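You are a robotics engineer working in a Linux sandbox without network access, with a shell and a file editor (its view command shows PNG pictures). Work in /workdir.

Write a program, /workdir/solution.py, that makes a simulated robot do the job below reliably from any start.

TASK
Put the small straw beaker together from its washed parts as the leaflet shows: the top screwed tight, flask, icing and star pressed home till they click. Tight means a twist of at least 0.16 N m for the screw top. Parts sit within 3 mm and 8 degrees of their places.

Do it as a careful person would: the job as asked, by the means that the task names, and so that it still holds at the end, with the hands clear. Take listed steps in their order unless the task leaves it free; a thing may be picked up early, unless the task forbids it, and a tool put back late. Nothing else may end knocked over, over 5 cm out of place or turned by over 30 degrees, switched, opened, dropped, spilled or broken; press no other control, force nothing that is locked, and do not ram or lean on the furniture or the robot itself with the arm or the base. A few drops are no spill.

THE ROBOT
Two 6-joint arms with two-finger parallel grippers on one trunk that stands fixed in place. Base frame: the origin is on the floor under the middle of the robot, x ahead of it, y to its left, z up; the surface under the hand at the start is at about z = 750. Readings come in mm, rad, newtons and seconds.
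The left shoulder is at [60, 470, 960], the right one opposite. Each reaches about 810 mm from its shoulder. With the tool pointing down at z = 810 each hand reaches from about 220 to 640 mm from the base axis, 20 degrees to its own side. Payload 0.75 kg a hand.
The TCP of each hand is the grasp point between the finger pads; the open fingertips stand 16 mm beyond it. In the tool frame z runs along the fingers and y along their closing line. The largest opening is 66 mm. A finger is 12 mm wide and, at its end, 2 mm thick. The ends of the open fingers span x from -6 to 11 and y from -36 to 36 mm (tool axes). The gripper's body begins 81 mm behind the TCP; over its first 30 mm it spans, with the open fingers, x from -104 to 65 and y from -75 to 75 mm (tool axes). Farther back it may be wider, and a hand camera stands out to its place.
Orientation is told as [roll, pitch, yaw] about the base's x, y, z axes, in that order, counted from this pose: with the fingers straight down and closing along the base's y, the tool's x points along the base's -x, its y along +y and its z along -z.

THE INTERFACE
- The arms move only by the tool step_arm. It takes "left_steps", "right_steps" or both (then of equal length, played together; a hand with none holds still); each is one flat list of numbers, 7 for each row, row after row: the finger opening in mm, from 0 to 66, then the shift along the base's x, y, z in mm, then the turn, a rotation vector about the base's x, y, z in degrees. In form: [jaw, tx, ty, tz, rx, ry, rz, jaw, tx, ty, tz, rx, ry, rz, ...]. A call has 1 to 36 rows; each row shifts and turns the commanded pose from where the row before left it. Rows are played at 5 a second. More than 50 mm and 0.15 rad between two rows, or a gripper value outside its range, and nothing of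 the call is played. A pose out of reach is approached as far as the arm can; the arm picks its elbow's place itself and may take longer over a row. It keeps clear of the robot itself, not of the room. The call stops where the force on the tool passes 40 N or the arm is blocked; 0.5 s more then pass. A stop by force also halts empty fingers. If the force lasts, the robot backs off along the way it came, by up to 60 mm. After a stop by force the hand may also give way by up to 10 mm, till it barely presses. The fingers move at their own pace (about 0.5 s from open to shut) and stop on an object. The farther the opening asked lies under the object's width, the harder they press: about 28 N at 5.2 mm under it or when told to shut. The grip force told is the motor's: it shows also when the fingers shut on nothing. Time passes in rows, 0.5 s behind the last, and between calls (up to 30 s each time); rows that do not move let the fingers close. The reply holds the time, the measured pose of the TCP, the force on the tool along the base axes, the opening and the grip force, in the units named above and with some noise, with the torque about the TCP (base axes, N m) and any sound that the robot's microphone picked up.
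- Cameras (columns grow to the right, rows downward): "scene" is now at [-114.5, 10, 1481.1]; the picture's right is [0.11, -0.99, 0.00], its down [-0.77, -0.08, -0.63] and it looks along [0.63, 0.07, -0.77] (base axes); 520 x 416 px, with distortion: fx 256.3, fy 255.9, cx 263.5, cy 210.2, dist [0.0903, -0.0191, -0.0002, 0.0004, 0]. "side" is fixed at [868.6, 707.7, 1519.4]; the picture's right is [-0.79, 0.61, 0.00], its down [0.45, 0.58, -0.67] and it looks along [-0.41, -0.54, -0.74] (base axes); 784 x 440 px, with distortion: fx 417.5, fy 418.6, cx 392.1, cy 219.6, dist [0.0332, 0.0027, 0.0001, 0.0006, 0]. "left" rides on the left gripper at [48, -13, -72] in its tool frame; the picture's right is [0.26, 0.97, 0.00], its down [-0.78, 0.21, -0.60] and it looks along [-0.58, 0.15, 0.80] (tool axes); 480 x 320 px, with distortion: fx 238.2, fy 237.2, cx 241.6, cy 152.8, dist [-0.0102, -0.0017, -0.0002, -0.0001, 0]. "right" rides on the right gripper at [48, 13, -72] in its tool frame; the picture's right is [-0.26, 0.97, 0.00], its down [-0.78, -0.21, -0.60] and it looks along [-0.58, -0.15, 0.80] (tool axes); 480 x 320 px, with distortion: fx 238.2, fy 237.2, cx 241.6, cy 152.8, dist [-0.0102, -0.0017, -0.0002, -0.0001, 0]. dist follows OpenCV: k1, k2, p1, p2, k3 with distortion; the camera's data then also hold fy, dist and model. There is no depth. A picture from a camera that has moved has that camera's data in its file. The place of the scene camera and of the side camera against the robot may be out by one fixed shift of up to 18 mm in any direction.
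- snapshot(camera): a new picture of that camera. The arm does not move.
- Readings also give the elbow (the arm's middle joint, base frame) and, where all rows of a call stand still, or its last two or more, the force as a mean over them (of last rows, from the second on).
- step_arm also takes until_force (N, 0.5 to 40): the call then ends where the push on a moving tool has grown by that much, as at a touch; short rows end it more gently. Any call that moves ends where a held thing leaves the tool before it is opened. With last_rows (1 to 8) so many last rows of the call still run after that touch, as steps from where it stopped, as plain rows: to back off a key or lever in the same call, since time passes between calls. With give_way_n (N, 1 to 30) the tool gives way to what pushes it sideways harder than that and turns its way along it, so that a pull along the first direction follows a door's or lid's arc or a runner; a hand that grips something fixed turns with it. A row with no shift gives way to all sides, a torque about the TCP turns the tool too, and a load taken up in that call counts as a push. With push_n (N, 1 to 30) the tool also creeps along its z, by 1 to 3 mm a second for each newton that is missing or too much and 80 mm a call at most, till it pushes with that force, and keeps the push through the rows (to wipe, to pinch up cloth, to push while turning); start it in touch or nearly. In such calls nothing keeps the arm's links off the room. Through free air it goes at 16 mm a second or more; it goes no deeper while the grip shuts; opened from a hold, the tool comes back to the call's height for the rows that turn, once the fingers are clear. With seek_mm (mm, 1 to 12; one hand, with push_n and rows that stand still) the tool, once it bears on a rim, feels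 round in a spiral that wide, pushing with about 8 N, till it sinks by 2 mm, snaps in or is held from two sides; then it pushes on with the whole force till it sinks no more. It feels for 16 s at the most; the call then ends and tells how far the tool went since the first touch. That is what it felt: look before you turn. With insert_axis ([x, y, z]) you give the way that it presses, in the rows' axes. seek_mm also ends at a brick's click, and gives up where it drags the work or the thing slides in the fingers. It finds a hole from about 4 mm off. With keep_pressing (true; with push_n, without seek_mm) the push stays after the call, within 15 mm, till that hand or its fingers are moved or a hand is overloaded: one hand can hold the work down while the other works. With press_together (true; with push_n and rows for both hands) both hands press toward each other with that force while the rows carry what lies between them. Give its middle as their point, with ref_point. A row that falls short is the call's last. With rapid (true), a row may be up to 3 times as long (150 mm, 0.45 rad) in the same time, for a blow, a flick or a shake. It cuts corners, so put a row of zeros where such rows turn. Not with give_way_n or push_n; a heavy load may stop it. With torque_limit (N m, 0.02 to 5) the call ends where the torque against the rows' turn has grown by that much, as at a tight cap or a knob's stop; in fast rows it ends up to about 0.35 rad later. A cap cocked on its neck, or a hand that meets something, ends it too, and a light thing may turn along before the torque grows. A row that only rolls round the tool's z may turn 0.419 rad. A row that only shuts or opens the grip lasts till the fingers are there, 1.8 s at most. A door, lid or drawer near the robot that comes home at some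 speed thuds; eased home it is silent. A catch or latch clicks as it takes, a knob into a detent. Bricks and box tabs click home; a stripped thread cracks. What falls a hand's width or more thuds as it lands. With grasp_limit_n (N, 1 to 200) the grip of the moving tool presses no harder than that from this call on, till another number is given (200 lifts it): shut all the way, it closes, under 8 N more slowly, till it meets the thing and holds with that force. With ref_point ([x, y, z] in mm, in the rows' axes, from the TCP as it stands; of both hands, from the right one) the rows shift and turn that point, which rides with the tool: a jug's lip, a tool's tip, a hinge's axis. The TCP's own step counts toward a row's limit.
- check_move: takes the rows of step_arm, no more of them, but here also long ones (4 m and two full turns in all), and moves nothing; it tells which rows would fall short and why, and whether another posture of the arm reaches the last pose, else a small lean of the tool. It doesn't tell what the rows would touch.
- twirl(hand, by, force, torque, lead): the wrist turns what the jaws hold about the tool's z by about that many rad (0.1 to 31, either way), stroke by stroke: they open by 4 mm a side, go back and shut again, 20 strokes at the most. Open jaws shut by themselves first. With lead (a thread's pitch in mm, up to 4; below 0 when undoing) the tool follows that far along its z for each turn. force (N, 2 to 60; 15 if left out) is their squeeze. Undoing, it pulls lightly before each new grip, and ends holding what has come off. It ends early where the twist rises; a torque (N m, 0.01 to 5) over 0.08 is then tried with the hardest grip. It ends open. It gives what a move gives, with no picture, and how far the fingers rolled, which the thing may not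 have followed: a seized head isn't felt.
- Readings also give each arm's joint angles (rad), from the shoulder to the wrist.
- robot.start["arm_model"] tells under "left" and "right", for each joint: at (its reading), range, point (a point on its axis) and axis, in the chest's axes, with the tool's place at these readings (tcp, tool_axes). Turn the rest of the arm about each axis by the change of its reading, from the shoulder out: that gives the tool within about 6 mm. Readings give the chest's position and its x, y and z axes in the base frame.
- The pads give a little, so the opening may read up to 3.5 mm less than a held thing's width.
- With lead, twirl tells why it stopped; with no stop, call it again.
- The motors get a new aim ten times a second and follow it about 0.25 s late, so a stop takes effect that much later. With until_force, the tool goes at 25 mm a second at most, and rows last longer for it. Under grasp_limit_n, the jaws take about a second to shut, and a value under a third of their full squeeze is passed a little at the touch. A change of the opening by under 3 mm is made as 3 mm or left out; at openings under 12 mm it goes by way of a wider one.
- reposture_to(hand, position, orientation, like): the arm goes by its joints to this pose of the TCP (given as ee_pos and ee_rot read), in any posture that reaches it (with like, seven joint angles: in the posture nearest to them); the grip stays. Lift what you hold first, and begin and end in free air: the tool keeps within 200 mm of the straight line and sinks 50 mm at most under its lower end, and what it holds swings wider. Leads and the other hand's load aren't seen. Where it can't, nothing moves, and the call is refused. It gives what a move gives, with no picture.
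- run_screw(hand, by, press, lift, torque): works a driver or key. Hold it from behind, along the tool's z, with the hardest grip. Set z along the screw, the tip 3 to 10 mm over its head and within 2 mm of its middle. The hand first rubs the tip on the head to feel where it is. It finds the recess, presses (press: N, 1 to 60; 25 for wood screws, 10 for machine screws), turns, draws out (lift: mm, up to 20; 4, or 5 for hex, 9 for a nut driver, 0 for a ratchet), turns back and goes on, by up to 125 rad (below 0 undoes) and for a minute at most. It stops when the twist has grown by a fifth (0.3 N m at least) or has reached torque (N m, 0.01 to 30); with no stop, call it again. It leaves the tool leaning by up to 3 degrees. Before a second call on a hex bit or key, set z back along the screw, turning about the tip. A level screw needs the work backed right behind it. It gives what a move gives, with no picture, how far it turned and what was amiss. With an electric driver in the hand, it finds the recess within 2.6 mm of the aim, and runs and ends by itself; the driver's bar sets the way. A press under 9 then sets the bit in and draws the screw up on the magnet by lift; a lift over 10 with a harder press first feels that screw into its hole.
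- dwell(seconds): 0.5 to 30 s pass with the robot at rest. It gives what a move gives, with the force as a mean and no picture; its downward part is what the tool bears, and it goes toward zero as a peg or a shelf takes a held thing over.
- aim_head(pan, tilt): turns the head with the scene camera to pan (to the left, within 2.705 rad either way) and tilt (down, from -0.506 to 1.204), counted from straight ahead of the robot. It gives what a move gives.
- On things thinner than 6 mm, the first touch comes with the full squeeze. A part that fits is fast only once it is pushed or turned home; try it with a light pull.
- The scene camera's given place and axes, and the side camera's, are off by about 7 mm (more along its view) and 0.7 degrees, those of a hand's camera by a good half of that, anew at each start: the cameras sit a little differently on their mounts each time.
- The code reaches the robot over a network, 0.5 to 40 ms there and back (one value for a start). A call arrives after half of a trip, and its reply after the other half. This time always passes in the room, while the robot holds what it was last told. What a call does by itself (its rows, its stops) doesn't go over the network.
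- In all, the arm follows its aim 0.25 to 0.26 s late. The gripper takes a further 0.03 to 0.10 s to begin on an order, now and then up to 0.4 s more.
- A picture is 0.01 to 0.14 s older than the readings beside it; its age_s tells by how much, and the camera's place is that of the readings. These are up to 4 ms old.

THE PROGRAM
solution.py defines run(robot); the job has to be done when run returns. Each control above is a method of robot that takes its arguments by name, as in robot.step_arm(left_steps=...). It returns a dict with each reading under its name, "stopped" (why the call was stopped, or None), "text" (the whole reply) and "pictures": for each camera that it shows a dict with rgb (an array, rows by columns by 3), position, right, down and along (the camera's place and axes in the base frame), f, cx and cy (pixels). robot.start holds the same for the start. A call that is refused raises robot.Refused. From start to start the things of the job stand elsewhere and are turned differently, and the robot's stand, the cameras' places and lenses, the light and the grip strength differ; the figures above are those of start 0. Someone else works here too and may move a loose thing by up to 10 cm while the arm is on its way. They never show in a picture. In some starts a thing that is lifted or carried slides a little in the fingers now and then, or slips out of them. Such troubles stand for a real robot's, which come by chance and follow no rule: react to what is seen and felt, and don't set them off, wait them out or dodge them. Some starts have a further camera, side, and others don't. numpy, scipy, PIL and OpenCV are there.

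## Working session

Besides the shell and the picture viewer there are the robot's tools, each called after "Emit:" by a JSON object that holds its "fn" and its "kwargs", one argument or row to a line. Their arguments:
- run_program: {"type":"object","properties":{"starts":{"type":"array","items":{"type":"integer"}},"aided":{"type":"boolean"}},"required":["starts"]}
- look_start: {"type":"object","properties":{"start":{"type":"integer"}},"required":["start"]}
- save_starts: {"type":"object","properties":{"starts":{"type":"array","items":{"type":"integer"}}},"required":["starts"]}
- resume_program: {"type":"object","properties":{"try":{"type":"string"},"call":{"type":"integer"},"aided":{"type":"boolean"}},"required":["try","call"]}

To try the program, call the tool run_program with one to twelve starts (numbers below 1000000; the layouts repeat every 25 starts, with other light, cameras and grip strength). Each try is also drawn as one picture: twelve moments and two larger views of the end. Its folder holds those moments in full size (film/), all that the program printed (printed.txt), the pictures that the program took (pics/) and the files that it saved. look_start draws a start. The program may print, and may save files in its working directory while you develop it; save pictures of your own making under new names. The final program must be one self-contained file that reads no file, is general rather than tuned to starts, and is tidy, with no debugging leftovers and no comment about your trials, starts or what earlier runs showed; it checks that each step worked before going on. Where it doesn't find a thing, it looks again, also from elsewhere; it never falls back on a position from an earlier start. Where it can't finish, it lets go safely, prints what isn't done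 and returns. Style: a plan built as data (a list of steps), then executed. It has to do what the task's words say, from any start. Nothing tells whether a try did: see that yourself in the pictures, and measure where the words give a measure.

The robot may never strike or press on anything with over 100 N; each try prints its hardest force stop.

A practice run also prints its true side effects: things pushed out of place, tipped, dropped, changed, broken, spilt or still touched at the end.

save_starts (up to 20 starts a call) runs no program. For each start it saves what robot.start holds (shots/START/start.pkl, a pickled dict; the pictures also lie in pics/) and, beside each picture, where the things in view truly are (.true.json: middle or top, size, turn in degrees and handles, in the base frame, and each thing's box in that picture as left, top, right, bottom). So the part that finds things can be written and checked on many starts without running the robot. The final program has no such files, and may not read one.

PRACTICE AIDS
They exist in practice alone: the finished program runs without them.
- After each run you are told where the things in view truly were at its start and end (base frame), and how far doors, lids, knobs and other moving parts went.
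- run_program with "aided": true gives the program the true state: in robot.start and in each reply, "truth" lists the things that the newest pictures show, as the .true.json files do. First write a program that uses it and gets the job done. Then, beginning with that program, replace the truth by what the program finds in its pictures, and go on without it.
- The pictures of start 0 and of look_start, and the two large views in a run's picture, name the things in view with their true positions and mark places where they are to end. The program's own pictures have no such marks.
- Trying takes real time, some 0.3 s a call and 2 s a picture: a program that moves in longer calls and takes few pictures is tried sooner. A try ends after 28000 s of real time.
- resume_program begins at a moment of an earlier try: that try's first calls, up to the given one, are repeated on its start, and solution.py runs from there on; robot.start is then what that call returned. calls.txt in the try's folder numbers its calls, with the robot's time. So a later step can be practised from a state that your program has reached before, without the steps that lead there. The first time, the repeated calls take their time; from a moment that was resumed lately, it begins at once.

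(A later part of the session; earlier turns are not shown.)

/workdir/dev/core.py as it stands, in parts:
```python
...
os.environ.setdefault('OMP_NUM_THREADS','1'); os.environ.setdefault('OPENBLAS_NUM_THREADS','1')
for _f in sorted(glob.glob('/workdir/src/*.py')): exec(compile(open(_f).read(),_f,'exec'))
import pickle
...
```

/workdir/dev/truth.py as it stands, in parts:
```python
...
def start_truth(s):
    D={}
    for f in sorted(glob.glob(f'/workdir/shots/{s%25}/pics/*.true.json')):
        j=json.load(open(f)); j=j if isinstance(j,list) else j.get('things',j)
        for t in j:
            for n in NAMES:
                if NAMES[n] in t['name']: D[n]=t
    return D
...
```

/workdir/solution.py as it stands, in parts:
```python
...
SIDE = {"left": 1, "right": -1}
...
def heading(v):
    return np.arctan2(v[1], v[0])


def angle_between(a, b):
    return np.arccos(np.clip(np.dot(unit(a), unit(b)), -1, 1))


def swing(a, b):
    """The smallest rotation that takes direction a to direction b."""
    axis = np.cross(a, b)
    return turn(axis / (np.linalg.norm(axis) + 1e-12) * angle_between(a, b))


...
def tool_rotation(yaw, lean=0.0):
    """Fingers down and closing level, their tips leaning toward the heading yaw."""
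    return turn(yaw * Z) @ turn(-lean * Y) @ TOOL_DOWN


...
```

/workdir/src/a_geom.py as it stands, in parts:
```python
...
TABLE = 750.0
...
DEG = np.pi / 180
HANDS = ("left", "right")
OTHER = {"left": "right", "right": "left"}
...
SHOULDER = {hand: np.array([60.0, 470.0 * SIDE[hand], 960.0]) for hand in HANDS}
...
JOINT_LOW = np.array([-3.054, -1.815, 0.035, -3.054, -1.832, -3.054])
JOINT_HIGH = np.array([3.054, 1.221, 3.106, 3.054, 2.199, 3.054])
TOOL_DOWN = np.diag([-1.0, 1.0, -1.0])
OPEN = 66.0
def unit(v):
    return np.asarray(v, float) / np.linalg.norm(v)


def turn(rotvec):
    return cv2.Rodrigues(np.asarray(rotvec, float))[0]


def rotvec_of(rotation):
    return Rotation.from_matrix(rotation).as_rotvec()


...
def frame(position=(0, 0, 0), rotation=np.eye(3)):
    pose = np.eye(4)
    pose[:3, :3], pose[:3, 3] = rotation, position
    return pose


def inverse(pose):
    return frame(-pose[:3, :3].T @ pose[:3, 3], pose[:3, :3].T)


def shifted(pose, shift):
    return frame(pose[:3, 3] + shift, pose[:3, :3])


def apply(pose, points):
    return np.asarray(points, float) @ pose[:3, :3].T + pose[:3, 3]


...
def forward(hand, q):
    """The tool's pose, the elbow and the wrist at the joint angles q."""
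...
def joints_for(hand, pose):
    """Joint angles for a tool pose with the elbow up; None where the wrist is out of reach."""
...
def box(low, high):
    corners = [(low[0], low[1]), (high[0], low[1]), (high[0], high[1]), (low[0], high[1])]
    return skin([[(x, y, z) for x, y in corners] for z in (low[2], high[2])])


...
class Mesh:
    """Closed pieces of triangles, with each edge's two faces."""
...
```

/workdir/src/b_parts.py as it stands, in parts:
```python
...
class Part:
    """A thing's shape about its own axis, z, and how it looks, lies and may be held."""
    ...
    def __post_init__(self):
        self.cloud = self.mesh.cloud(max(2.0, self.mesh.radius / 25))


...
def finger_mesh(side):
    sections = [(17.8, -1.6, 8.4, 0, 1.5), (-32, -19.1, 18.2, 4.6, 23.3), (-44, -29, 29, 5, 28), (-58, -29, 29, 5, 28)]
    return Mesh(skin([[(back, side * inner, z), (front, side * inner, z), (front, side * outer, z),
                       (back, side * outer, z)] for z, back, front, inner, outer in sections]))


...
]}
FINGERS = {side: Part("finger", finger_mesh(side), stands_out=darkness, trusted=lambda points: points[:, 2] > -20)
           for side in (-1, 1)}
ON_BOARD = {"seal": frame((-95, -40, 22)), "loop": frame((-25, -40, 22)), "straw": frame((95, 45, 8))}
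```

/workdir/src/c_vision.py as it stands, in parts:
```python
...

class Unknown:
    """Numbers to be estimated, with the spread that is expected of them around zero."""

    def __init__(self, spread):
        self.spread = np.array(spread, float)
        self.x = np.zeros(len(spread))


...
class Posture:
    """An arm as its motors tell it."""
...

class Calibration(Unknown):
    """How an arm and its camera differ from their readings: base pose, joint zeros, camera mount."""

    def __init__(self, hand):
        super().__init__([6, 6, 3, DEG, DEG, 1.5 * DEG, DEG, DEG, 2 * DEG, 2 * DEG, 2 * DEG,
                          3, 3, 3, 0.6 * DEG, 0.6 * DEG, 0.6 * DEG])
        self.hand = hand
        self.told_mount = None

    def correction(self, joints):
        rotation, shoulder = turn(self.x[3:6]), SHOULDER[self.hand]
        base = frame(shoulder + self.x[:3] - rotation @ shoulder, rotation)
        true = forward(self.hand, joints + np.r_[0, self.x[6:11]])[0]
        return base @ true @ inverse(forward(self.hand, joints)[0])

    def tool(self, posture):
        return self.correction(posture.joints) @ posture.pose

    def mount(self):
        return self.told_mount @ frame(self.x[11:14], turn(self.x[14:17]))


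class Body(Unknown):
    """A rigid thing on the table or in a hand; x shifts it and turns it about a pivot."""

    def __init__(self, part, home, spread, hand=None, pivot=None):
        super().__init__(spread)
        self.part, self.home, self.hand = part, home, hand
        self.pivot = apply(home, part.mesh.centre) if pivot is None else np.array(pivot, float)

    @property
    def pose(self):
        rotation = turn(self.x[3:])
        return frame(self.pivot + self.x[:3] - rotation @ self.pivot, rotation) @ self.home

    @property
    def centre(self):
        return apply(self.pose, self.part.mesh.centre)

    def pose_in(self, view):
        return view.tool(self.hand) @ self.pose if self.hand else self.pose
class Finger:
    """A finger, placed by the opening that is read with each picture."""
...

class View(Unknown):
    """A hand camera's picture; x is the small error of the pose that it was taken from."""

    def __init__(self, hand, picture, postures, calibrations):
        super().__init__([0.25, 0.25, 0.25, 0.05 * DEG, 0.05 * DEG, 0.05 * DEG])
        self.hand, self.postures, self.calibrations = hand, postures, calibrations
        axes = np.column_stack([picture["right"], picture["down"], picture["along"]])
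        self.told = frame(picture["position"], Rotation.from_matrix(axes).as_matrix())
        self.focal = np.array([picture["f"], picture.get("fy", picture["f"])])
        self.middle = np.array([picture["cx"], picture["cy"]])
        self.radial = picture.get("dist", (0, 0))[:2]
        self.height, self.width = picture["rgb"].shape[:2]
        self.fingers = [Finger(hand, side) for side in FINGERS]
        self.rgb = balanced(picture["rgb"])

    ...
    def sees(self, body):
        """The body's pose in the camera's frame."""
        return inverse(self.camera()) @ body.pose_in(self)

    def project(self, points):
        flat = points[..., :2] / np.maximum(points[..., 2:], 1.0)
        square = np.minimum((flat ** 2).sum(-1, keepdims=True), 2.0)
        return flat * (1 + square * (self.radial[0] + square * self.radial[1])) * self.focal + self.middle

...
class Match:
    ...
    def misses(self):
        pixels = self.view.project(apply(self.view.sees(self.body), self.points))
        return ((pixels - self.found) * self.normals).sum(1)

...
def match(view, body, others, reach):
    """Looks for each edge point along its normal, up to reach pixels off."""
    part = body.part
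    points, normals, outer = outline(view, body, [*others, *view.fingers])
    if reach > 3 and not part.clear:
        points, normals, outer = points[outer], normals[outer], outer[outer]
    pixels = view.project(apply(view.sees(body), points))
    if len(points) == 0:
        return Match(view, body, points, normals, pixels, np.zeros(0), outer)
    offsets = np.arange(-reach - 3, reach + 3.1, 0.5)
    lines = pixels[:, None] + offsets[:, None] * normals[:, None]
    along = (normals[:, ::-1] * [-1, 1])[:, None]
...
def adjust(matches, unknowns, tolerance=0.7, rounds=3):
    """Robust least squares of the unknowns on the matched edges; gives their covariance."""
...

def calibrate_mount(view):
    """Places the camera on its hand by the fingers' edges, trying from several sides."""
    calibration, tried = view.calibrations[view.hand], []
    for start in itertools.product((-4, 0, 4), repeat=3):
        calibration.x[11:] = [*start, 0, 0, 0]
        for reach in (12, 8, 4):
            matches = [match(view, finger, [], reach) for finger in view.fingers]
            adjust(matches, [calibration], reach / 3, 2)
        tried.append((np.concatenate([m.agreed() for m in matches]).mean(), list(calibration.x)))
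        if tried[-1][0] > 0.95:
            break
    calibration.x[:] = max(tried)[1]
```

```bash
cd /workdir; python - <<'E'
s=open('/workdir/src/c_vision.py').read()
a=s.index('class Calibration');b=s.index('class View')
s=s[:a]+'''class Calibration(Unknown):
    """How an arm and its camera differ from their readings: base pose, joint zeros, camera mount."""

    def __init__(self, hand):
        super().__init__([6, 6, 3, DEG, DEG, 1.5 * DEG, DEG, DEG, 2 * DEG, 2 * DEG, 2 * DEG,
                          3, 3, 3, 0.6 * DEG, 0.6 * DEG, 0.6 * DEG])
        self.hand = hand
        self.told_mount = None

    def base(self):
        rotation, shoulder = turn(self.x[3:6]), SHOULDER[self.hand]
        return frame(shoulder + self.x[:3] - rotation @ shoulder, rotation)

    def zeros(self):
        return np.append(0, self.x[6:11])

    def correction(self, joints):
        true = self.base() @ forward(self.hand, joints + self.zeros())[0]
        return true @ inverse(forward(self.hand, joints)[0])

    def tool(self, posture):
        return self.correction(posture.joints) @ posture.pose

    def mount(self):
        return self.told_mount @ frame(self.x[11:14], turn(self.x[14:17]))


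class Body(Unknown):
    """A rigid thing in the room or in a hand; x shifts it and turns it about its middle."""

    def __init__(self, part, home, spread=RESTING, hand=None):
        super().__init__(spread)
        self.part, self.home, self.hand = part, home, hand
        self.pivot = apply(home, part.mesh.centre)

    @property
    def pose(self):
        rotation = turn(self.x[3:])
        return frame(self.pivot + self.x[:3] - rotation @ self.pivot, rotation) @ self.home

    @property
    def centre(self):
        return self.pivot + self.x[:3]

    def anew(self, spread):
        return Body(self.part, self.pose, spread, self.hand)

    def pose_in(self, view):
        return view.tool(self.hand) @ self.pose if self.hand else self.pose


class HandPiece:
    """A finger (side 1 or -1), placed by the opening read with each picture, or the gripper's body (side 0)."""

    def __init__(self, hand, side):
        self.part, self.hand, self.side = HAND_PIECES[side], hand, side

    def pose_in(self, view):
        return view.tool(self.hand) @ frame(self.side * view.postures[self.hand].width / 2 * Y)


'''+s[b:]
s=s.replace('''        super().__init__([0.25, 0.25, 0.25, 0.05 * DEG, 0.05 * DEG, 0.05 * DEG])''','''        super().__init__([0.3, 0.3, 0.3, 0.06 * DEG, 0.06 * DEG, 0.06 * DEG])''')
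s=s.replace('''        self.fingers = [Finger(hand, side) for side in FINGERS]
''','''        self.fingers = [HandPiece(hand, side) for side in (-1, 1)]
        self.hands = self.fingers + [HandPiece(OTHER[hand], side) for side in (-1, 0, 1)]
''').replace("[*others, *view.fingers]","[*others, *view.hands]")
s=s.replace('''

class Unknown:''','''
RESTING = (15, 15, 0.4, 0.3 * DEG, 0.3 * DEG, 15 * DEG)
LOOSE = (8, 8, 0.8, 1.5 * DEG, 1.5 * DEG, 10 * DEG)
HELD = (2, 2, 2, 4 * DEG, 4 * DEG, 4 * DEG)


class Unknown:''',1)
s=s.replace('''def calibrate_mount''','''def refine(views, bodies, others, reaches=(12, 6, 3, 2)):
    """Fits the bodies to the pictures, from coarse to fine; gives the last matches."""
    for reach in reaches:
        matches = [match(view, body, others, reach) for view in views for body in bodies]
        adjust(matches, [*bodies, *views], max(reach / 3, 0.5))
    return matches


def support(matches, body):
    """The share of the body's visible outline that the pictures bear out."""
    agreed = np.concatenate([m.agreed() for m in matches if m.body is body])
    return agreed.sum() / (len(agreed) + 4)


def calibrate_mount''')
open('/workdir/src/c_vision.py','w').write(s)
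s=open('/workdir/src/b_parts.py').read()
a=s.index('FINGERS = ');b=s.index('ON_BOARD')
s=s[:a]+s[b:]+'''
FINGER_TIP, FINGER_MIDDLE = 17.8, 3.4
HAND_BOXES = np.array([[(-40, -76, -125), (40, 76, -78)], [(30, -32, -110), (68, 32, -58)],
                       [(-110, -35, -190), (0, 35, -78)], [(-35, -40, -235), (35, 40, -111)]], float)
HAND_PIECES = {side: Part("finger", finger_mesh(side), stands_out=darkness, trusted=lambda points: points[:, 2] > -20)
               for side in (-1, 1)}
HAND_PIECES[0] = Part("gripper", Mesh(*(box(*corners) for corners in HAND_BOXES)))
'''
s=s.replace("(-44, -29, 29, 5, 28), (-58, -29, 29, 5, 28)]","(-44, -29, 29, 5, 28), (-58, -29, 29, 5, 28)]")
s=s.replace("self.mesh.cloud(max(2.0, self.mesh.radius / 25))","self.mesh.cloud(max(2.0, self.mesh.radius / 30))\n        self.sparse = self.mesh.cloud(max(5.0, self.mesh.radius / 9))")
open('/workdir/src/b_parts.py','w').write(s)
E
cat > src/e_motion.py <<'E'


# ---------------------------------------------------------------- moving the arms

JOINT_STIFFNESS = np.array([60, 350, 300, 15, 55, 15]) * 1000.0
LINK_RADIUS = 45.0
PLATFORM_EDGE, PLATFORM_TOP = 235.0, 790.0


class Setback(Exception):
    """Something did not go as planned; the step is taken again from a fresh look."""


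def strain(joints):
    """How awkward a posture is: next to a limit, stretched out, or with the wrist nearly straight."""
    if joints is None:
        return np.inf
    slack = np.minimum(joints - JOINT_LOW, JOINT_HIGH - joints)
    slack[1], slack[2], slack[4] = min(slack[1], joints[1] + 0.9), min(slack[2], joints[2] - 0.4), min(slack[4], joints[4] - 0.1)
    if slack.min() < 0.1:
        return np.inf
    return 0.03 * (slack ** -2.0).sum() + 0.15 * joints[3] ** 2 + 0.03 * joints[5] ** 2


def finger_distance(points, opening):
    """About how far points in the tool's frame are from the fingers."""
    x, y, z = points.T
    back, side = FINGER_TIP - z, np.abs(y) - opening / 2
    beyond = np.array([np.maximum(-back, back - 98),
                       np.maximum(-side, np.maximum(0.92 * (side - 1.8 - 0.44 * back), side - 28)),
                       np.maximum(np.maximum(0.94 * (-2.5 - 0.36 * back - x), 0.97 * (x - 9 - 0.24 * back)), np.abs(x) - 29)])
    return np.linalg.norm(np.maximum(beyond, 0), axis=0) + np.minimum(beyond.max(0), 0)


def box_distance(points):
    beyond = np.abs(points[:, None] - HAND_BOXES.mean(1)) - np.diff(HAND_BOXES, axis=1)[:, 0] / 2
    return np.sqrt((np.maximum(beyond, 0) ** 2).sum(2).min(1))


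def link_distance(points, start, end):
    along = np.clip((points - start) @ (end - start) / ((end - start) @ (end - start)), 0, 1)
    return np.linalg.norm(points - start - along[:, None] * (end - start), axis=1) - LINK_RADIUS


def hand_corners(opening):
    tips = [(x, y * (opening / 2 + 1.8), FINGER_TIP) for x in (-2.5, 9) for y in (-1, 1)]
    knuckles = [(x, y * (opening / 2 + 28), -44) for x in (-29, 29) for y in (-1, 1)]
    return np.vstack([tips, knuckles, HAND_PIECES[0].mesh.vertices])


def headroom(points):
    """How high the lowest of the points is over the table or the robot's platform."""
    over_platform = np.maximum(points[:, 2] - PLATFORM_TOP, points[:, 0] - PLATFORM_EDGE)
    return min(points[:, 2].min() - TABLE, over_platform.min())


class Room:
    """Points of everything that an arm has to keep clear of."""
    CELL, FAR = 24.0, 40.0

    def __init__(self, clouds):
        self.points = np.vstack([*clouds, (0, 0, -1000)])
        cells, self.cell_of = np.unique(np.round(self.points / self.CELL), axis=0, return_inverse=True)
        self.cells, self.tree = cells * self.CELL, cKDTree(self.points)

    def gap(self, arm, joints, opening, load=None):
        """The least distance of the hand, the forearm and a load in the tool's frame from the points."""
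        tool, elbow, wrist = arm.links(joints)

        def distance(points):
            local = apply(inverse(tool), points)
            bulky = np.minimum(box_distance(local), link_distance(points, elbow, wrist))
            return np.minimum(finger_distance(local, opening), bulky - 6)

        rough = distance(self.cells)
        near = self.points[(rough < min(rough.min() + self.CELL, self.FAR) + self.CELL)[self.cell_of.ravel()]]
        gap = min(distance(near).min(initial=self.FAR), headroom(apply(tool, hand_corners(opening))))
        if load is not None:
            carried = apply(tool, load)
            gap = min(gap, headroom(carried), self.tree.query(carried, distance_upper_bound=self.FAR)[0].min())
        return gap

    def hides(self, eye, point, spare):
        """Whether something stands between the eye and the last stretch before the point."""
        ray = point + np.arange(spare, np.linalg.norm(eye - point), 6)[:, None] * unit(eye - point)
        return self.tree.query(ray, distance_upper_bound=10)[0].min(initial=10) < 10


class Arm:
    """One arm: its calibration, what it was last told, and what it holds."""

    def __init__(self, rig, hand):
        self.rig, self.hand = rig, hand
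        self.calibration = Calibration(hand)
        self.aim, self.jaw, self.held = self.joints, OPEN, None

    @property
    def posture(self):
        reading, hand = self.rig.reading, self.hand
        rotation = Rotation.from_euler("xyz", reading[f"{hand}_ee_rot"]).as_matrix() @ TOOL_DOWN
        return Posture(frame(reading[f"{hand}_ee_pos"], rotation), np.delete(reading[f"{hand}_joint angles"], 2),
                       reading[f"{hand}_width"])

    @property
    def joints(self):
        return self.posture.joints

    @property
    def pose(self):
        return self.calibration.tool(self.posture)

    @property
    def force(self):
        return np.array(self.rig.reading[f"{self.hand}_ft_force"])

    @property
    def load(self):
        return None if self.held is None else apply(self.held.pose, self.held.part.sparse)

    def links(self, joints):
        tool, elbow, wrist = forward(self.hand, joints + self.calibration.zeros())
        base = self.calibration.base()
        return base @ tool, apply(base, elbow), apply(base, wrist)

    def solve(self, pose):
        joints = joints_for(self.hand, inverse(self.calibration.base()) @ pose)
        return None if joints is None else joints - self.calibration.zeros()

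    def cloud(self, joints=None):
        """Points of the hand, its load and the forearm, as the other arm has to respect them."""
        tool, elbow, wrist = self.links(self.joints if joints is None else joints)
        pieces = [HAND_PIECES[side].sparse + side * self.posture.width / 2 * Y for side in (-1, 0, 1)]
        pieces += [] if self.held is None else [self.load]
        girth = LINK_RADIUS * np.vstack([np.eye(3), -np.eye(3)])
        return np.vstack([apply(tool, np.vstack(pieces)), *(np.linspace(elbow, wrist, 12) + out for out in girth)])

    def follow(self, postures, pace=40.0, rest=0, **options):
        """Moves by the joints through the postures, at most pace mm a row."""
        poses = [forward(self.hand, self.aim)[0]]
        for start, end in zip([self.aim, *postures], postures):
            probes = [forward(self.hand, joints)[0] for joints in np.linspace(start, end, 9)]
            need = max(max(np.linalg.norm(b[:3, 3] - a[:3, 3]) / pace,
                           np.linalg.norm(rotvec_of(b[:3, :3] @ a[:3, :3].T)) / 0.14) for a, b in zip(probes, probes[1:]))
            count = int(max(8 * need, np.abs(end - start).max() / 0.16)) + 1
            poses += [forward(self.hand, joints)[0] for joints in np.linspace(start, end, count + 1)[1:]]
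            self.aim = end
        poses += poses[-1:] * rest
        rows = [[self.jaw, *(b - a)[:3, 3], *rotvec_of(b[:3, :3] @ a[:3, :3].T) / DEG] for a, b in zip(poses, poses[1:])]
        for first in range(0, len(rows), 36):
            steps = {f"{self.hand}_steps": np.ravel(rows[first:first + 36]).tolist()}
            reply = self.rig.call("step_arm", **steps, **options)
            if reply["stopped"] or "out of reach" in reply["text"]:
                self.aim = self.joints
                raise Setback(f"the {self.hand} arm was stopped: {reply['stopped'] or 'out of reach'}")

    def set_jaw(self, opening, squeeze=200):
        self.jaw = float(opening)
        self.follow([], rest=3, grasp_limit_n=squeeze)

    def nudge(self, point, shift, twist=np.zeros(3), push=np.zeros(3)):
        """Shifts the aim, turns it about a point of the tool, and sets it off so far as to add a push there."""
        aim = self.links(self.aim)[0]
        rotation = turn(twist) @ aim[:3, :3]
        joints = self.solve(frame(apply(aim, point) + shift - rotation @ point, rotation))
        if joints is None or np.abs(joints - self.aim).max() > 0.6:
            raise Setback(f"the {self.hand} arm is at the end of its reach")
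        levers = [apply(self.links(self.aim + 1e-4 * joint)[0], point) - apply(aim, point) for joint in np.eye(6)]
        self.follow([joints + 1e4 * np.dot(levers, push) / JOINT_STIFFNESS], pace=10)

    def miss(self, goal, point, way):
        """How far the point still has to go along the way, how far it is off that line, and the turn to make."""
        pose = self.pose
        miss = apply(goal, point) - apply(pose, point)
        twist = rotvec_of(goal[:3, :3] @ pose[:3, :3].T)
        return miss @ way, miss - (miss @ way) * way, twist * (np.linalg.norm(twist) > 0.5 * DEG)

    def glide(self, goal, way, point=np.zeros(3), within=1.5, pace=20.0, feel=7.0):
        """Steers a point of the tool along a line to the goal; gives the distance left if it met something."""
        free = -self.force @ way + 8
        for _ in range(45):
            ahead, aside, twist = self.miss(goal, point, way)
            off = np.linalg.norm(aside)
            note(f"   glide ahead {ahead:.1f} off {np.round(aside, 1)} twist {np.linalg.norm(twist) / DEG:.1f} push {-self.force @ way:.1f}")  #dbg
            if ahead < 0.7 and off < within:
                break
            step = 0 if ahead < 0.7 or off > within + 0.25 * ahead else np.clip(0.6 * ahead, 1.2, pace)
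            self.nudge(point, 0.8 * aside + step * way, 0.6 * twist)
            left, push = self.miss(goal, point, way)[0], -self.force @ way
            if push > free + feel:
                self.nudge(point, -0.5 * step * way)
                note(f"   met at {left:.1f} push {push:.1f} free {free:.1f}")  #dbg
                return max(left, 0.1)
            if ahead - left > max(0.7 * step, 0.8):
                free = min(push, free + 1)
        return 0.0

    def press(self, goal, point, force, done):
        """Pushes a point of the tool straight down, ever harder, till done() or the force is reached."""
        start, added = self.force[2], 0
        while added < 2 * force and self.force[2] - start < force and self.force[2] < 32 and not done():
            _, aside, twist = self.miss(goal, point, -Z)
            self.nudge(point, 0.5 * aside, 0.4 * twist, -3 * Z)
            added += 3
            note(f"   press {added} left {self.miss(goal, point, -Z)[0]:.1f} off {np.round(aside, 1)} force {self.force}")  #dbg
        self.nudge(point, np.zeros(3), push=np.clip(self.force[2] - start, 0, added) * Z)

    def raised(self, joints, height):
        """A posture with the tool higher, and nearer to the shoulder if need be."""
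        pose = self.links(joints)[0]
        inward = unit((SHOULDER[self.hand] - pose[:3, 3]) * [1, 1, 0])
        for pull in (0, 0.3, 0.7):
            higher = self.solve(shifted(pose, height * (Z + pull * inward)))
            if strain(higher) < np.inf and np.abs(higher - joints).max() < 1.2:
                return higher
        return joints - height / 500 * np.eye(6)[1]

    def route(self, goal, room):
        """Postures that lead to the goal clear of the room, and well above the table between the ends."""
        ends, load, opening = [self.joints, goal], self.load, self.posture.width
        extent = hand_corners(opening) if load is None else np.vstack([hand_corners(opening), load])
        tools = [self.links(joints)[0] for joints in ends]
        gaps = np.array([room.gap(self, joints, opening, load) for joints in ends])
        heights = np.array([headroom(apply(tool, extent)) for tool in tools])

        def clear(start, end):
            count = int(np.abs(end - start) @ [30, 30, 25, 10, 12, 6]) + 2
            for share in np.random.default_rng(0).permutation(np.linspace(0, 1, count)):
                joints = start + share * (end - start)
                tool = self.links(joints)[0]
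                away = np.array([(tool - near)[:3, 3] for near in tools])
                floor = min(100, *(heights - 6 + 0.5 * np.linalg.norm(away[:, :2], axis=1)))
                margin = min(22, *(gaps - 3 + 0.12 * np.linalg.norm(away, axis=1)))
                if headroom(apply(tool, extent)) < floor or room.gap(self, joints, opening, load) < margin:
                    return False
            return True

        random = np.random.default_rng(0)
        for attempt in range(250):
            scale = min(attempt / 60, 1.5)
            stops = [self.raised(joints, random.uniform(20, 70 + 150 * scale))
                     + scale * random.normal(size=6) * [0.1, 0.05, 0.1, 0, 0, 0] for joints in ends]
            if attempt > 20 and attempt % 2:
                stops.insert(1, np.mean(stops, 0) + scale * random.normal(size=6) * [0.2, 0.2, 0.3, 0, 0.2, 0.5])
            path = [ends[0], *([[], stops[:1], stops[1:]][attempt] if attempt < 3 else stops), goal]
            if all(strain(stop) < np.inf for stop in path[1:-1]) and all(map(clear, path, path[1:])):
                return path[1:]
        return None


class Rig:
    """The robot, its latest readings and what it has heard."""

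    def __init__(self, robot):
        self.robot, self.reading, self.clicks = robot, robot.start, 0
        self.arms = {hand: Arm(self, hand) for hand in HANDS}
        for hand, arm in self.arms.items():
            view = self.view(hand, robot.start)
            arm.calibration.told_mount = inverse(arm.posture.pose) @ view.told
            calibrate_mount(view)

    def call(self, control, **arguments):
        try:
            self.reading = getattr(self.robot, control)(**arguments)
        except self.robot.Refused as refusal:
            for arm in self.arms.values():
                arm.aim = arm.joints
            raise Setback(f"{control} was refused: {refusal}") from refusal
        self.clicks += "click" in self.reading["text"]
        log_reply(self.reading)  #dbg
        return self.reading

    def view(self, hand, reply=None):
        reply = reply or self.robot.snapshot(camera=hand)
        log_view(self, hand, reply)  #dbg
        return View(hand, reply["pictures"][hand], {name: arm.posture for name, arm in self.arms.items()},
                    {name: arm.calibration for name, arm in self.arms.items()})
E
```

```text
(no output)
```

```bash
cd /workdir; cat > src/f_grasp.py <<'E'


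# ---------------------------------------------------------------- choosing grasps and viewpoints


@dataclass
class Hold:
    """A way to hold a part: its pose in the tool's frame."""
    grip: Grip
    pose: np.ndarray
    cost: float


@dataclass
class Move:
    """A grasp, and the pose that the part is to be set down in."""
    cost: float
    arm: Arm
    hold: Hold
    opening: float
    place: np.ndarray


def holds_of(part):
    for (rank, grip), lean in itertools.product(enumerate(part.grips), range(-170, 181, 10)):
        for spin in grip.spins:
            rotation = tool_rotation(spin * DEG, lean * DEG)
            contact = [grip.aside, 0, grip.height] + grip.closing * rotation[:, 1]
            tool = frame(contact - rotation @ [FINGER_MIDDLE, 0, FINGER_TIP - grip.depth], rotation)
            yield Hold(grip, inverse(tool), rank + (lean / 40) ** 2 + (lean < 0) * 0.5)


def way_in(tool):
    """The direction in which a hand comes to its grasp: between its own axis and straight down."""
    return unit(2 * tool[:3, 2] - Z)


def backed_off(tool, distance):
    return shifted(tool, -distance * way_in(tool))


def best_opening(arm, joints, width, room):
    """The opening round a part of that width that leaves the most room, and that room."""
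    openings = sorted({min(OPEN, width + extra) for extra in (8, 14, 24)}, reverse=True)
    gaps = [room.gap(arm, joints, opening) for opening in openings]
    best = int(np.argmax(np.round(gaps)))
    return openings[best], gaps[best]


def best_place(arm, part, hold, places, rise, room):
    """The cost and the pose of the place that suits the hold best, coming down from rise above it."""
    options = []
    for cost, place in places:
        tool = place @ inverse(hold.pose)
        low, high = arm.solve(tool), arm.solve(shifted(tool, (rise + 15) * Z))
        if max(strain(low), strain(high)) < np.inf and np.abs(high - low).max() < 1.0:
            options.append((cost + max(strain(low), strain(high)), place, low, high))
    load = apply(hold.pose, part.sparse)
    for cost, place, low, high in sorted(options, key=lambda option: option[0]):
        opening = hold.grip.width + 4
        if (min(room.gap(arm, joints, opening) for joints in (low, (low + high) / 2)) > 0.8
                and room.gap(arm, high, opening, load) > 6):
            return cost, place
    return np.inf, None


def best_move(arms, body, places, rise, others):
    """The best way to take the body to one of the places, given as (cost, pose), or None."""
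    part, options = body.part, []
    for hold in holds_of(part):
        tool = body.pose @ inverse(hold.pose)
        if tool[2, 2] < -0.3 and abs(tool[2, 1]) < 0.55:
            for arm in arms:
                joints = arm.solve(tool)
                options.append((hold.cost + strain(joints) + 12 * tool[2, 1] ** 2, arm, hold, tool, joints))
    room, alone, whole = Room(others), Room([apply(body.pose, part.cloud)]), Room([*others, apply(body.pose, part.cloud)])
    best, placed = Move(np.inf, None, None, 0, None), {}
    for cost, arm, hold, tool, joints in sorted(options, key=lambda option: option[0]):
        if cost >= best.cost:
            break
        kind = (arm.hand, hold.cost, id(hold.grip), id(hold) if len(places) < 30 else 0)
        if kind in placed and cost + placed[kind] >= best.cost:
            continue
        if strain(arm.solve(backed_off(tool, 60))) == np.inf or alone.gap(arm, joints, hold.grip.width + 5) < 0:
            continue
        opening, gap = best_opening(arm, joints, hold.grip.width, whole)
        above = [arm.solve(backed_off(tool, distance)) for distance in (12, 30, 60)]
        gap = min(gap, room.gap(arm, joints, hold.grip.width) + 1, *(whole.gap(arm, each, opening) for each in above))
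        if gap < 1 or cost + 4 / gap >= best.cost:
            continue
        placed[kind], place = best_place(arm, part, hold, places, rise, room)
        if cost + 4 / gap + placed[kind] < best.cost:
            best = Move(cost + 4 / gap + placed[kind], arm, hold, opening, place)
    return best if best.arm else None


def vantages(arm, point, room, elevation):
    """For each heading the best posture from which the arm's camera sees the point: (cost, heading, joints)."""
    camera, found = arm.calibration.mount()[:3, 3], []
    for yaw in np.arange(-180, 180, 15) * DEG:
        options = []
        for ray, slope, distance in itertools.product((18, 28, 38), (-8, 0, 10, 20), (180, 220, 270, 330)):
            rotation = tool_rotation(yaw, (90 - elevation - slope - ray) * DEG)
            eye = point - distance * rotation @ [-np.sin(ray * DEG), 0, np.cos(ray * DEG)]
            joints = arm.solve(frame(eye - rotation @ (camera * [1, 0, 1]), rotation))
            options.append((strain(joints) + distance / 50 + (slope / 14) ** 2 + (ray == 18), joints, eye))
        for cost, joints, eye in sorted(options, key=lambda option: option[0]):
            if cost < np.inf and room.gap(arm, joints, OPEN) > 24 and not room.hides(eye, point, 48):
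                found.append((cost, yaw, joints))
                break
    return found


def two_vantages(arm, point, room, elevation):
    """Two postures that see the point from different sides, the nearer one first."""
    pairs = [(a[0] + b[0] + 3 / (np.sin(a[1] - b[1]) ** 2 + 0.01), a[2], b[2])
             for a, b in itertools.combinations_with_replacement(vantages(arm, point, room, elevation), 2)]
    if not pairs:
        raise Setback(f"the {arm.hand} camera finds no place to look from")
    return sorted(min(pairs, key=lambda pair: pair[0])[1:], key=lambda joints: np.abs(joints - arm.joints).sum())
E
cat > src/g_job.py <<'E'


# ---------------------------------------------------------------- the job

SURVEY = {  # x, y, z of the hand, and the heading and lean of its fingers in degrees
    "left": [(360, 140, 980, -60, 30), (240, 220, 1020, -20, 0), (470, 220, 980, 40, 30), (510, 300, 1020, 60, 0),
             (510, 540, 1020, -60, 0), (240, 620, 1020, -20, 0)],
    "right": [(280, -60, 1020, 80, 0), (440, -140, 1020, -40, 0), (480, -140, 980, 40, 30), (510, -300, 1020, 60, 0),
              (240, -460, 980, 80, 30), (300, -360, 990, -10, 15)]}
PARKED = {hand: joints_for(hand, frame((270, 440 * SIDE[hand], 1020), tool_rotation(-0.3 * SIDE[hand], 0.2))) for hand in HANDS}
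STANDING = (6, 6, 0.6, 0.4 * DEG, 0.4 * DEG, 4 * DEG)
HOVER = 16.0


@dataclass
class Step:
    """A part goes down onto another one: gate is its height over that one where they meet, seat where it ends."""
    part: str
    onto: str = None
    gate: float = 0.0
    seat: float = 0.0
    finish: str = None
    in_line: bool = False


class Job:
    def __init__(self, robot):
        self.rig = Rig(robot)
        self.arms = list(self.rig.arms.values())
        self.things, self.built = {}, []

    # ---- getting about

    def other(self, arm):
        return self.rig.arms[OTHER[arm.hand]]

    def clouds(self, *without):
        return [apply(body.pose, body.part.cloud) for name, body in self.things.items() if name not in without]

    def make_way(self, arm, *goals):
        """Parks the other arm if it is near any of the arm's goals."""
        other = self.other(arm)
        room = Room([other.cloud()])
        if other.held is None and other.jaw > 0 and min(room.gap(arm, goal, OPEN, arm.load) for goal in goals) < 18:
            self.travel(other, PARKED[other.hand])

    def travel(self, arm, goal):
        if strain(goal) == np.inf:
            raise Setback(f"the {arm.hand} arm cannot reach there")
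        self.make_way(arm, goal)
        other = self.other(arm)
        path = arm.route(goal, Room([*self.clouds(), other.cloud()]))
        if path is None and other.held is None and other.jaw > 0 and goal is not PARKED[arm.hand]:
            self.travel(other, PARKED[other.hand])
            path = arm.route(goal, Room([*self.clouds(), other.cloud()]))
        if path is None:
            raise Setback(f"the {arm.hand} arm finds no free way")
        arm.follow(path, pace=40 if arm.held is None else 30, rest=2)

    # ---- looking

    def survey(self):
        """Looks over the whole table, finds the things and calibrates the arms on them."""
        views = []
        for arm in self.arms:
            for x, y, z, yaw, lean in SURVEY[arm.hand]:
                self.travel(arm, arm.solve(frame((x, y, z), tool_rotation(yaw * DEG, lean * DEG))))
                views.append(self.rig.view(arm.hand))
        self.things = stub_survey(self, views)

    def measure(self, views, bodies):
        matches = refine(views, bodies, [*self.things.values(), *(arm.held for arm in self.arms if arm.held)])
        sketch(self, views, matches, bodies)  #dbg
        return {body.part.name: support(matches, body) for body in bodies}

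    # ---- one step

    def places(self, step):
        """The poses that the step's part may end in, with their costs, and how high it has to come in."""
        if step.onto is None:
            return [(cost, frame(spot, turn(yaw * DEG * Z))) for cost, spot in self.building_spots()[:3]
                    for yaw in range(0, 360, 20)], 40
        onto = self.things[step.onto].pose
        seat = apply(onto, step.gate * Z) + (step.seat - step.gate) * Z
        peak = max(apply(self.things[name].pose, PARTS[name].mesh.vertices)[:, 2].max() for name in self.built)
        if step.part == "collar":
            yaws = [(abs(off) / 8, (line + off) * DEG) for line in (90, 270) for off in (0, -15, 15, -30, 30)]
        elif step.in_line:
            yaws = [(0, heading(self.things["collar"].pose[:, 0]) + flip) for flip in (0, np.pi)]
        else:
            yaws = [(0, yaw * DEG) for yaw in range(0, 360, 10)]
        return [(cost, frame(seat, turn(yaw * Z))) for cost, yaw in yaws], peak - seat[2] + HOVER

    def building_spots(self):
        """Free spots on the table that both hands reach, best first, as (cost, point)."""
        spots = np.array([(x, y, TABLE) for x in range(300, 460, 10) for y in range(-160, 220, 10)])
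        gaps = cKDTree(np.vstack(self.clouds("boot"))[:, :2]).query(spots[:, :2])[0]
        reaches = np.sort([np.linalg.norm((spots - SHOULDER[hand])[:, :2], axis=1) for hand in HANDS], axis=0)
        costs = (np.maximum(100 - gaps, 0) / 18) ** 2 + (np.maximum(reaches[1] - 530, 0) / 45) ** 2
        return [(costs[k], spots[k]) for k in np.argsort(costs) if gaps[k] > 46 and reaches[0, k] < 550]

    def pick(self, name, places, rise):
        """Takes the part up in a hold that suits one of the places; gives the move."""
        for _ in range(4):
            body = self.things[name]
            move = best_move(self.arms, body, places, rise, self.clouds(name))
            if move is None:
                raise Setback(f"no hand can take the {name} to its place")
            arm, grip = move.arm, move.hold.grip
            tool = body.pose @ inverse(move.hold.pose)
            note(f"pick {name} {arm.hand} cost {move.cost:.1f} open {move.opening} tool z {tool[:3, 2].round(2)} q {np.degrees(arm.solve(tool)).round()}")  #dbg
            self.make_way(arm, arm.solve(tool))
            arm.jaw = OPEN
            self.travel(arm, arm.solve(backed_off(tool, 60)))
            seen = self.things[name] = body.anew(LOOSE)
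            if self.measure([self.rig.view(arm.hand)], [seen])[name] > 0.55:
                break
            raise Setback(f"the {name} is not where it was")
        tool = steadied(seen, body.pose) @ inverse(move.hold.pose)
        pad = np.array([FINGER_MIDDLE, 0, FINGER_TIP - grip.depth])
        arm.jaw = move.opening
        arm.glide(backed_off(tool, grip.depth + 14), way_in(tool), pad, within=0.9)
        if arm.glide(tool, way_in(tool), pad, within=1.2, pace=6) > 3:
            raise Setback(f"the fingers met something on the way to the {name}")
        arm.set_jaw(0, grip.squeeze)
        note(f" shut {arm.posture.width} force {self.rig.reading[arm.hand + '_gripper_force']} at {arm.miss(tool, pad, way_in(tool))}")  #dbg
        if abs(arm.posture.width - grip.width) > 6:
            raise Setback(f"the fingers missed the {name}")
        arm.held = Body(seen.part, inverse(arm.pose) @ steadied(seen, body.pose), HELD, arm.hand)
        arm.hold = move.hold
        del self.things[name]
        lift = 56 if name == "straw" else 14
        arm.glide(shifted(arm.pose, lift * Z), Z, pad, within=4, pace=10, feel=15)
        arm.follow([arm.raised(arm.aim, 30)], pace=15, rest=1)
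        if self.measure([self.rig.view(arm.hand)], [arm.held])[name] < 0.4:
            raise Setback(f"the {name} is not seen in the fingers")
        return move

    def line_up(self, arm, step):
        """Measures the held part and the beaker together, from two sides with the free hand's camera."""
        watcher, onto = self.other(arm), self.things[step.onto]
        point = apply(onto.pose, step.gate * Z) + 8 * Z
        lowered = arm.cloud() - (arm.held_pose[2, 3] - onto.pose[2, 3] - step.seat) * Z
        views = []
        watcher.jaw = OPEN
        for joints in two_vantages(watcher, point, Room([*self.clouds(), arm.cloud(), lowered]), 26):
            self.travel(watcher, joints)
            views.append(self.rig.view(watcher.hand))
            views[-1].spread *= [7, 7, 7, 3, 3, 3]
        views.append(self.rig.view(arm.hand))
        arm.held = arm.held.anew(HELD)
        for name in self.built:
            self.things[name] = self.things[name].anew(STANDING if name != "straw" else LOOSE)
        seen = self.measure(views, [arm.held, *(self.things[name] for name in self.built)])
        if seen[step.part] < 0.4 or seen[step.onto] < 0.3:
            raise Setback(f"the {step.part} and the {step.onto} are not seen where they should be")

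    def choose_place(self, arm, step):
        places, rise = self.places(step)
        hold = Hold(arm.hold.grip, arm.held.pose, 0)
        place = best_place(arm, arm.held.part, hold, places, rise, Room(self.clouds()))[1]
        if place is None:
            raise Setback(f"the {step.part} sits too badly in the fingers")
        return place, rise

    def insert(self, arm, step):
        """Brings the held part over the beaker and lowers it to its seat."""
        place, rise = self.choose_place(arm, step)
        self.travel(arm, arm.solve(shifted(place, (rise + 14) * Z) @ inverse(arm.held.pose)))
        arm.glide(shifted(place, rise * Z) @ inverse(arm.held.pose), -Z, arm.held.pose[:3, 3], within=2)
        for attempt in range(5):
            self.line_up(arm, step)
            places, rise = self.places(step)
            place = min((pose for _, pose in places), key=lambda pose: angle_between(pose[:3, 0], place[:3, 0]))
            if not step.in_line:
                place = frame(place[:3, 3], swing(arm.held_pose[:3, 2], Z) @ arm.held_pose[:3, :3])
            foot, travel = arm.held.pose[:3, 3], step.gate - step.seat
            seated = place @ inverse(arm.held.pose)
            arm.glide(shifted(seated, (travel + 3) * Z), -Z, foot, within=0.4, pace=10)
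            left = arm.glide(shifted(seated, max(travel - 4, 0) * Z), -Z, foot, pace=2, feel=5)
            if left == 0:
                arm.glide(shifted(seated, -1 * Z), -Z, foot, within=3, pace=10, feel=6)
            left = arm.miss(seated, foot, -Z)[0]
            note(f" {step.part} attempt {attempt}: {left:.1f} of {travel:.1f} left; {arm.miss(seated, foot, -Z)[1].round(1)}")  #dbg
            peek(self, self.other(arm).hand, 'in')  #dbg
            if left < max(travel - 2.5, 2):
                return seated
            arm.glide(shifted(seated, (rise + 10) * Z), Z, foot, within=3, pace=8, feel=20)
            arm.glide(shifted(seated, rise * Z), -Z, foot, within=2)
        raise Setback(f"the {step.part} does not go onto the {step.onto}")

    def let_go(self, arm):
        """Opens the fingers where the part is and backs away from it."""
        body = Body(arm.held.part, arm.held_pose)
        self.things[body.part.name], arm.held = body, None
        opening = best_opening(arm, arm.joints, arm.hold.grip.width, Room(self.clouds()))[0]
        arm.set_jaw(opening)
        tool, pad = arm.pose, np.array([FINGER_MIDDLE, 0, FINGER_TIP])
        arm.glide(backed_off(tool, 22), -way_in(tool), pad, within=4, pace=8, feel=20)
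        arm.follow([arm.solve(backed_off(tool, 60))], pace=15, rest=1)

    def carry_out(self, step):
        arm = self.pick(step.part, *self.places(step)).arm
        if step.onto is None:
            place, rise = self.choose_place(arm, step)
            tool = place @ inverse(arm.held.pose)
            self.travel(arm, arm.solve(shifted(tool, rise * Z)))
            arm.glide(tool, -Z, arm.held.pose[:3, 3], within=3, pace=12)
        else:
            seated = self.insert(arm, step)
            if step.finish == "click":
                clicks = self.rig.clicks
                arm.press(seated, arm.held.pose[:3, 3], 28, lambda: self.rig.clicks > clicks)
        self.let_go(arm)
        body = self.things[step.part] = self.things[step.part].anew(LOOSE)
        views = [self.rig.view(arm.hand)] + ([self.rig.view(OTHER[arm.hand])] if step.onto else [])
        self.measure(views, [body])
        self.built.append(step.part)


def steadied(body, before):
    """The body's pose; a round one is spun back about its axis to how it was taken to lie before."""
    pose = body.pose
    if body.part.symmetry:
        return pose
    return frame(pose[:3, 3], swing(before[:3, 2], pose[:3, 2]) @ before[:3, :3])


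PLAN = [
    Step("boot"),
    Step("flask", "boot", gate=35.3, seat=3, finish="click"),
    Step("band", "flask", gate=108, seat=32.3),
    Step("collar", "flask", gate=133, seat=108),
    Step("sieve", "flask", gate=133, seat=37.2),
    Step("seal", "sieve", gate=101, seat=97.6),
    Step("top", "sieve", gate=102.5, seat=82, finish="screw"),
    Step("straw", "top", gate=39, seat=-67.5),
    Step("loop", "top", gate=39, seat=27.4, in_line=True),
    Step("icing", "straw", gate=125, seat=99, finish="click"),
    Step("star", "straw", gate=139, seat=120, finish="click", in_line=True),
]


def run(robot):
    job = Job(robot)
    job.survey()
    for step in PLAN:
        job.carry_out(step)
E
python - <<'E'
s=open('/workdir/src/e_motion.py').read()
s=s.replace("self.aim, self.jaw, self.held = self.joints, OPEN, None","self.aim, self.jaw = self.joints, OPEN\n        self.held = self.hold = None")
s=s.replace('''    @property
    def load(self):''','''    @property
    def held_pose(self):
        return self.pose @ self.held.pose

    @property
    def load(self):''')
open('/workdir/src/e_motion.py','w').write(s)
E
cat > dev/hooks.py <<'E'


# ---------------------------------------------------------------- development hooks
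import pickle, time, os, traceback
NAMES=dict(boot='boot',band='band',collar='collar',sieve='sieve',seal='seal',straw='straw',loop='loop',flask='flask',top='screw top',icing='icing',star='star',board='board',leaflet='leaflet')
DBG=dict(t=0,views=[],truth={},n=0,notes=None,calls=0,cpu=time.process_time())
def note(text):
    if DBG['notes'] is None: DBG['notes']=open('notes.txt','w')
    DBG['notes'].write(f"{DBG['t']:.0f} {text}\n"); DBG['notes'].flush()
def take_truth(reply):
    for t in reply.get('truth') or []:
        for n in NAMES:
            if NAMES[n] in t['name']: DBG['truth'][n]=t
def log_reply(reply):
    DBG['t']=reply['t']; DBG['calls']+=1; take_truth(reply)
    for line in reply['text'].split('\n'):
        if not line.startswith(('t:','left','right','chest','head','stops so')) and line.strip(): note('  >> '+line[:200])
def log_view(rig,hand,reply):
    take_truth(reply); DBG['calls']+=reply is not rig.robot.start
    P=dict(reply['pictures'][hand]); P['rgb']=cv2.imencode('.png',P['rgb'])[1]
    with open('views.pkl','ab') as f: pickle.dump((hand,P,{k:v for k,v in rig.reading.items() if k not in('pictures','truth')},dict(DBG['truth'])),f)
    DBG['n']+=1
def home_of(n,t):
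    c=np.array(t['centre']); yaw=t['yaw']*DEG; R=turn(yaw*Z)
    if n=='leaflet': return frame([*(c-96.5*R[:,1])[:2],750],R)
    if n=='board': return frame([c[0],c[1],750],R)
    if n=='flask' and t['tilt']>45: R=R@turn(np.pi/2*Y)
    else: R=R@turn(t['tilt']*DEG*X)
    return frame(c-R@PARTS[n].mesh.centre,R)
def stub_survey(job,views):
    B={n:Body(PARTS[n],home_of(n,t),RESTING) for n,t in DBG['truth'].items()}
    P=[b for n,b in B.items() if n not in('board','leaflet')]; cals=[a.calibration for a in job.arms]
    for R in (20,14,8,4,3,2):
        M=[match(v,b,list(B.values()),R) for v in views for b in P if 0<v.sees(b)[2,3]<600]+[match(v,f,[],3) for v in views for f in v.fingers]
        adjust(M,[*cals,*P,*views],max(R/3,.5))
    note('survey '+' '.join(f"{n} {b.x[:3].round(1)} {support(M,b):.2f}" for n,b in B.items() if b in P))
    return B
def overlay(view,matches,s=2):
    im=cv2.resize((255*np.clip(view.rgb/255,0,1)**.75).astype(np.uint8)[:,:,::-1],None,fx=s,fy=s,interpolation=cv2.INTER_CUBIC)
    for m in matches:
        if m.view is not view or not len(m.points): continue
        px=view.project(apply(view.sees(m.body),m.points)); r=m.misses()
        for p,w,e,o in zip(px,m.weights,r,m.outer):
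            c=((0,255,0) if o else (255,255,0)) if abs(e)<1 and w>.25 else (0,0,255)
            cv2.circle(im,tuple(((p+.5)*s*8-4).astype(int)),7,c,-1,cv2.LINE_AA,3)
    return im
def describe(job,b):
    P=job.rig.arms[b.hand].pose@b.pose if b.hand else b.pose; t=DBG['truth'].get(b.part.name)
    return f"{b.part.name} at {P[:3,3].round(1)} tilt {angle_between(P[:3,2],Z)/DEG:.1f} d {b.x[:3].round(1)} {(b.x[3:]/DEG).round(1)}"+(f" true-est {(t['centre']-apply(P,b.part.mesh.centre)).round(1)} tilt {t['tilt']}" if t else '')
def sketch(job,views,matches,bodies):
    for k,v in enumerate(views): cv2.imwrite(f"m{DBG['n']:03d}_{k}_{bodies[0].part.name}.jpg",overlay(v,matches))
    for b in bodies: note(f"  m{DBG['n']:03d} {support(matches,b):.2f} {describe(job,b)}")
def peek(job,hand,tag):
    v=job.rig.view(hand); cv2.imwrite(f"m{DBG['n']:03d}_{tag}.jpg",overlay(v,[]))
    note('  truth '+'; '.join(f"{n} {t['centre']} {t['tilt']}° {t['foot_top_z']}" for n,t in DBG['truth'].items() if n in job.built[-1:]+[a.held.part.name for a in job.arms if a.held]))
def save_state(job,name):
    S=dict(built=list(job.built),things={n:b.pose for n,b in job.things.items()},arms=[(a.calibration.x.copy(),a.calibration.told_mount,a.aim,a.jaw) for a in job.arms],truth=dict(DBG['truth']))
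    pickle.dump(S,open(f'state_{name}.pkl','wb')); note(f"== {name} call {DBG['calls']} cpu {time.process_time()-DBG['cpu']:.0f}")
def load_job(robot,path):
    S=pickle.load(open(path,'rb')); job=Job.__new__(Job); rig=job.rig=Rig.__new__(Rig); rig.robot,rig.reading,rig.clicks=robot,robot.start,0
    if 'left_ee_pos' not in rig.reading: rig.reading=robot.dwell(seconds=.5)
    rig.arms={h:Arm(rig,h) for h in HANDS}; job.arms=list(rig.arms.values())
    for a,(x,m,aim,jaw) in zip(job.arms,S['arms']): a.calibration.x[:]=x; a.calibration.told_mount=m; a.aim=aim; a.jaw=jaw
    job.built=S['built']; job.things={n:Body(PARTS[n],P) for n,P in S['things'].items()}; DBG['truth']=S['truth']
    return job
E
cat > dev/run_dev.py <<'E'

def run(robot):
    try:
        if RESUME: job=load_job(robot,RESUME)
        else: job=Job(robot); job.survey()
        for step in PLAN[len(job.built):STOP]:
            save_state(job,step.part); job.carry_out(step)
        save_state(job,'end')
    except Exception:
        note(traceback.format_exc()); print(traceback.format_exc()[-400:])
E
cat > dev/build.py <<'E'
import sys,glob,re
src=''.join(open(f).read() for f in sorted(glob.glob('/workdir/src/*.py')))
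if sys.argv[1:2]==['final']:
    src=''.join(l for l in src.splitlines(True) if '#dbg' not in l)
else:
    stop=sys.argv[1] if len(sys.argv)>1 else 'None'; res=repr('/workdir/runs/'+sys.argv[2]) if len(sys.argv)>2 else 'None'
    src+=open('/workdir/dev/hooks.py').read()+f'STOP={stop}\nRESUME={res}\n'+open('/workdir/dev/run_dev.py').read()
open('/workdir/solution.py','w').write(src); compile(src,'s','exec'); print(len(src.splitlines()),'lines')
E
cat > dev/plantest.py <<'E'
from truth import *
exec(open('/workdir/dev/hooks.py').read())
import sys
LEAF={0:(774,226,-92)}
class Fake:
    Refused=RuntimeError
    def __init__(s,n): s.start=pickle.load(open(f'/workdir/shots/{n}/start.pkl','rb'))
def note(t): pass
def log_view(*a): pass
def calibrate_mount(v): pass
import core; core.log_view=log_view; core.calibrate_mount=calibrate_mount
for n in (map(int,sys.argv[1:]) if sys.argv[1:] else range(25)):
    job=Job(Fake(n)); D=start_truth(n); job.things={k:Body(PARTS[k],home_of(k,t)) for k,t in D.items()}; out=[]; t0=time.time()
    for st in PLAN:
        places,rise=job.places(st); m=best_move(job.arms,job.things[st.part],places,rise,job.clouds(st.part))
        if m is None: out.append(st.part+':NONE'); place=places[0][1]
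        else:
            place=m.place; tool=place@inverse(m.hold.pose); out.append(f"{st.part[:3]}:{m.arm.hand[0]}{m.cost:.0f}/{angle_between(tool[:3,2],-Z)/DEG:.0f}")
        job.things[st.part]=Body(PARTS[st.part],place); job.built.append(st.part)
    print(n,job.things['boot'].pose[:2,3].round(),*out,f'{time.time()-t0:.0f}s',flush=True)
E
python dev/plantest.py 0 1 2 3
```

```text
0 [300.  50.] boo:l2/0 fla:l3/50 ban:l2/10 col:r1/10 sie:l1/10 sea:r2/20 top:l2/20 str:r1/30 loo:r1/10 ici:l2/0 sta:r8/90 9s
1 [300.   0.] boo:l1/0 fla:l14/100 ban:l2/10 col:r1/10 sie:l1/10 sea:l2/20 top:l1/0 str:r1/20 loo:r1/20 ici:l2/0 sta:l8/90 12s
2 [300.   0.] boo:l1/0 flask:NONE ban:l2/10 col:r2/20 sie:l1/10 sea:l1/20 top:l1/10 str:r1/20 loo:r1/10 ici:l2/0 star:NONE 12s
3 [300.  40.] boo:l3/0 fla:l4/50 ban:l2/10 collar:NONE sie:l1/10 sea:r1/20 top:l2/20 str:r1/20 loo:r1/10 ici:l2/0 star:NONE 10s
```

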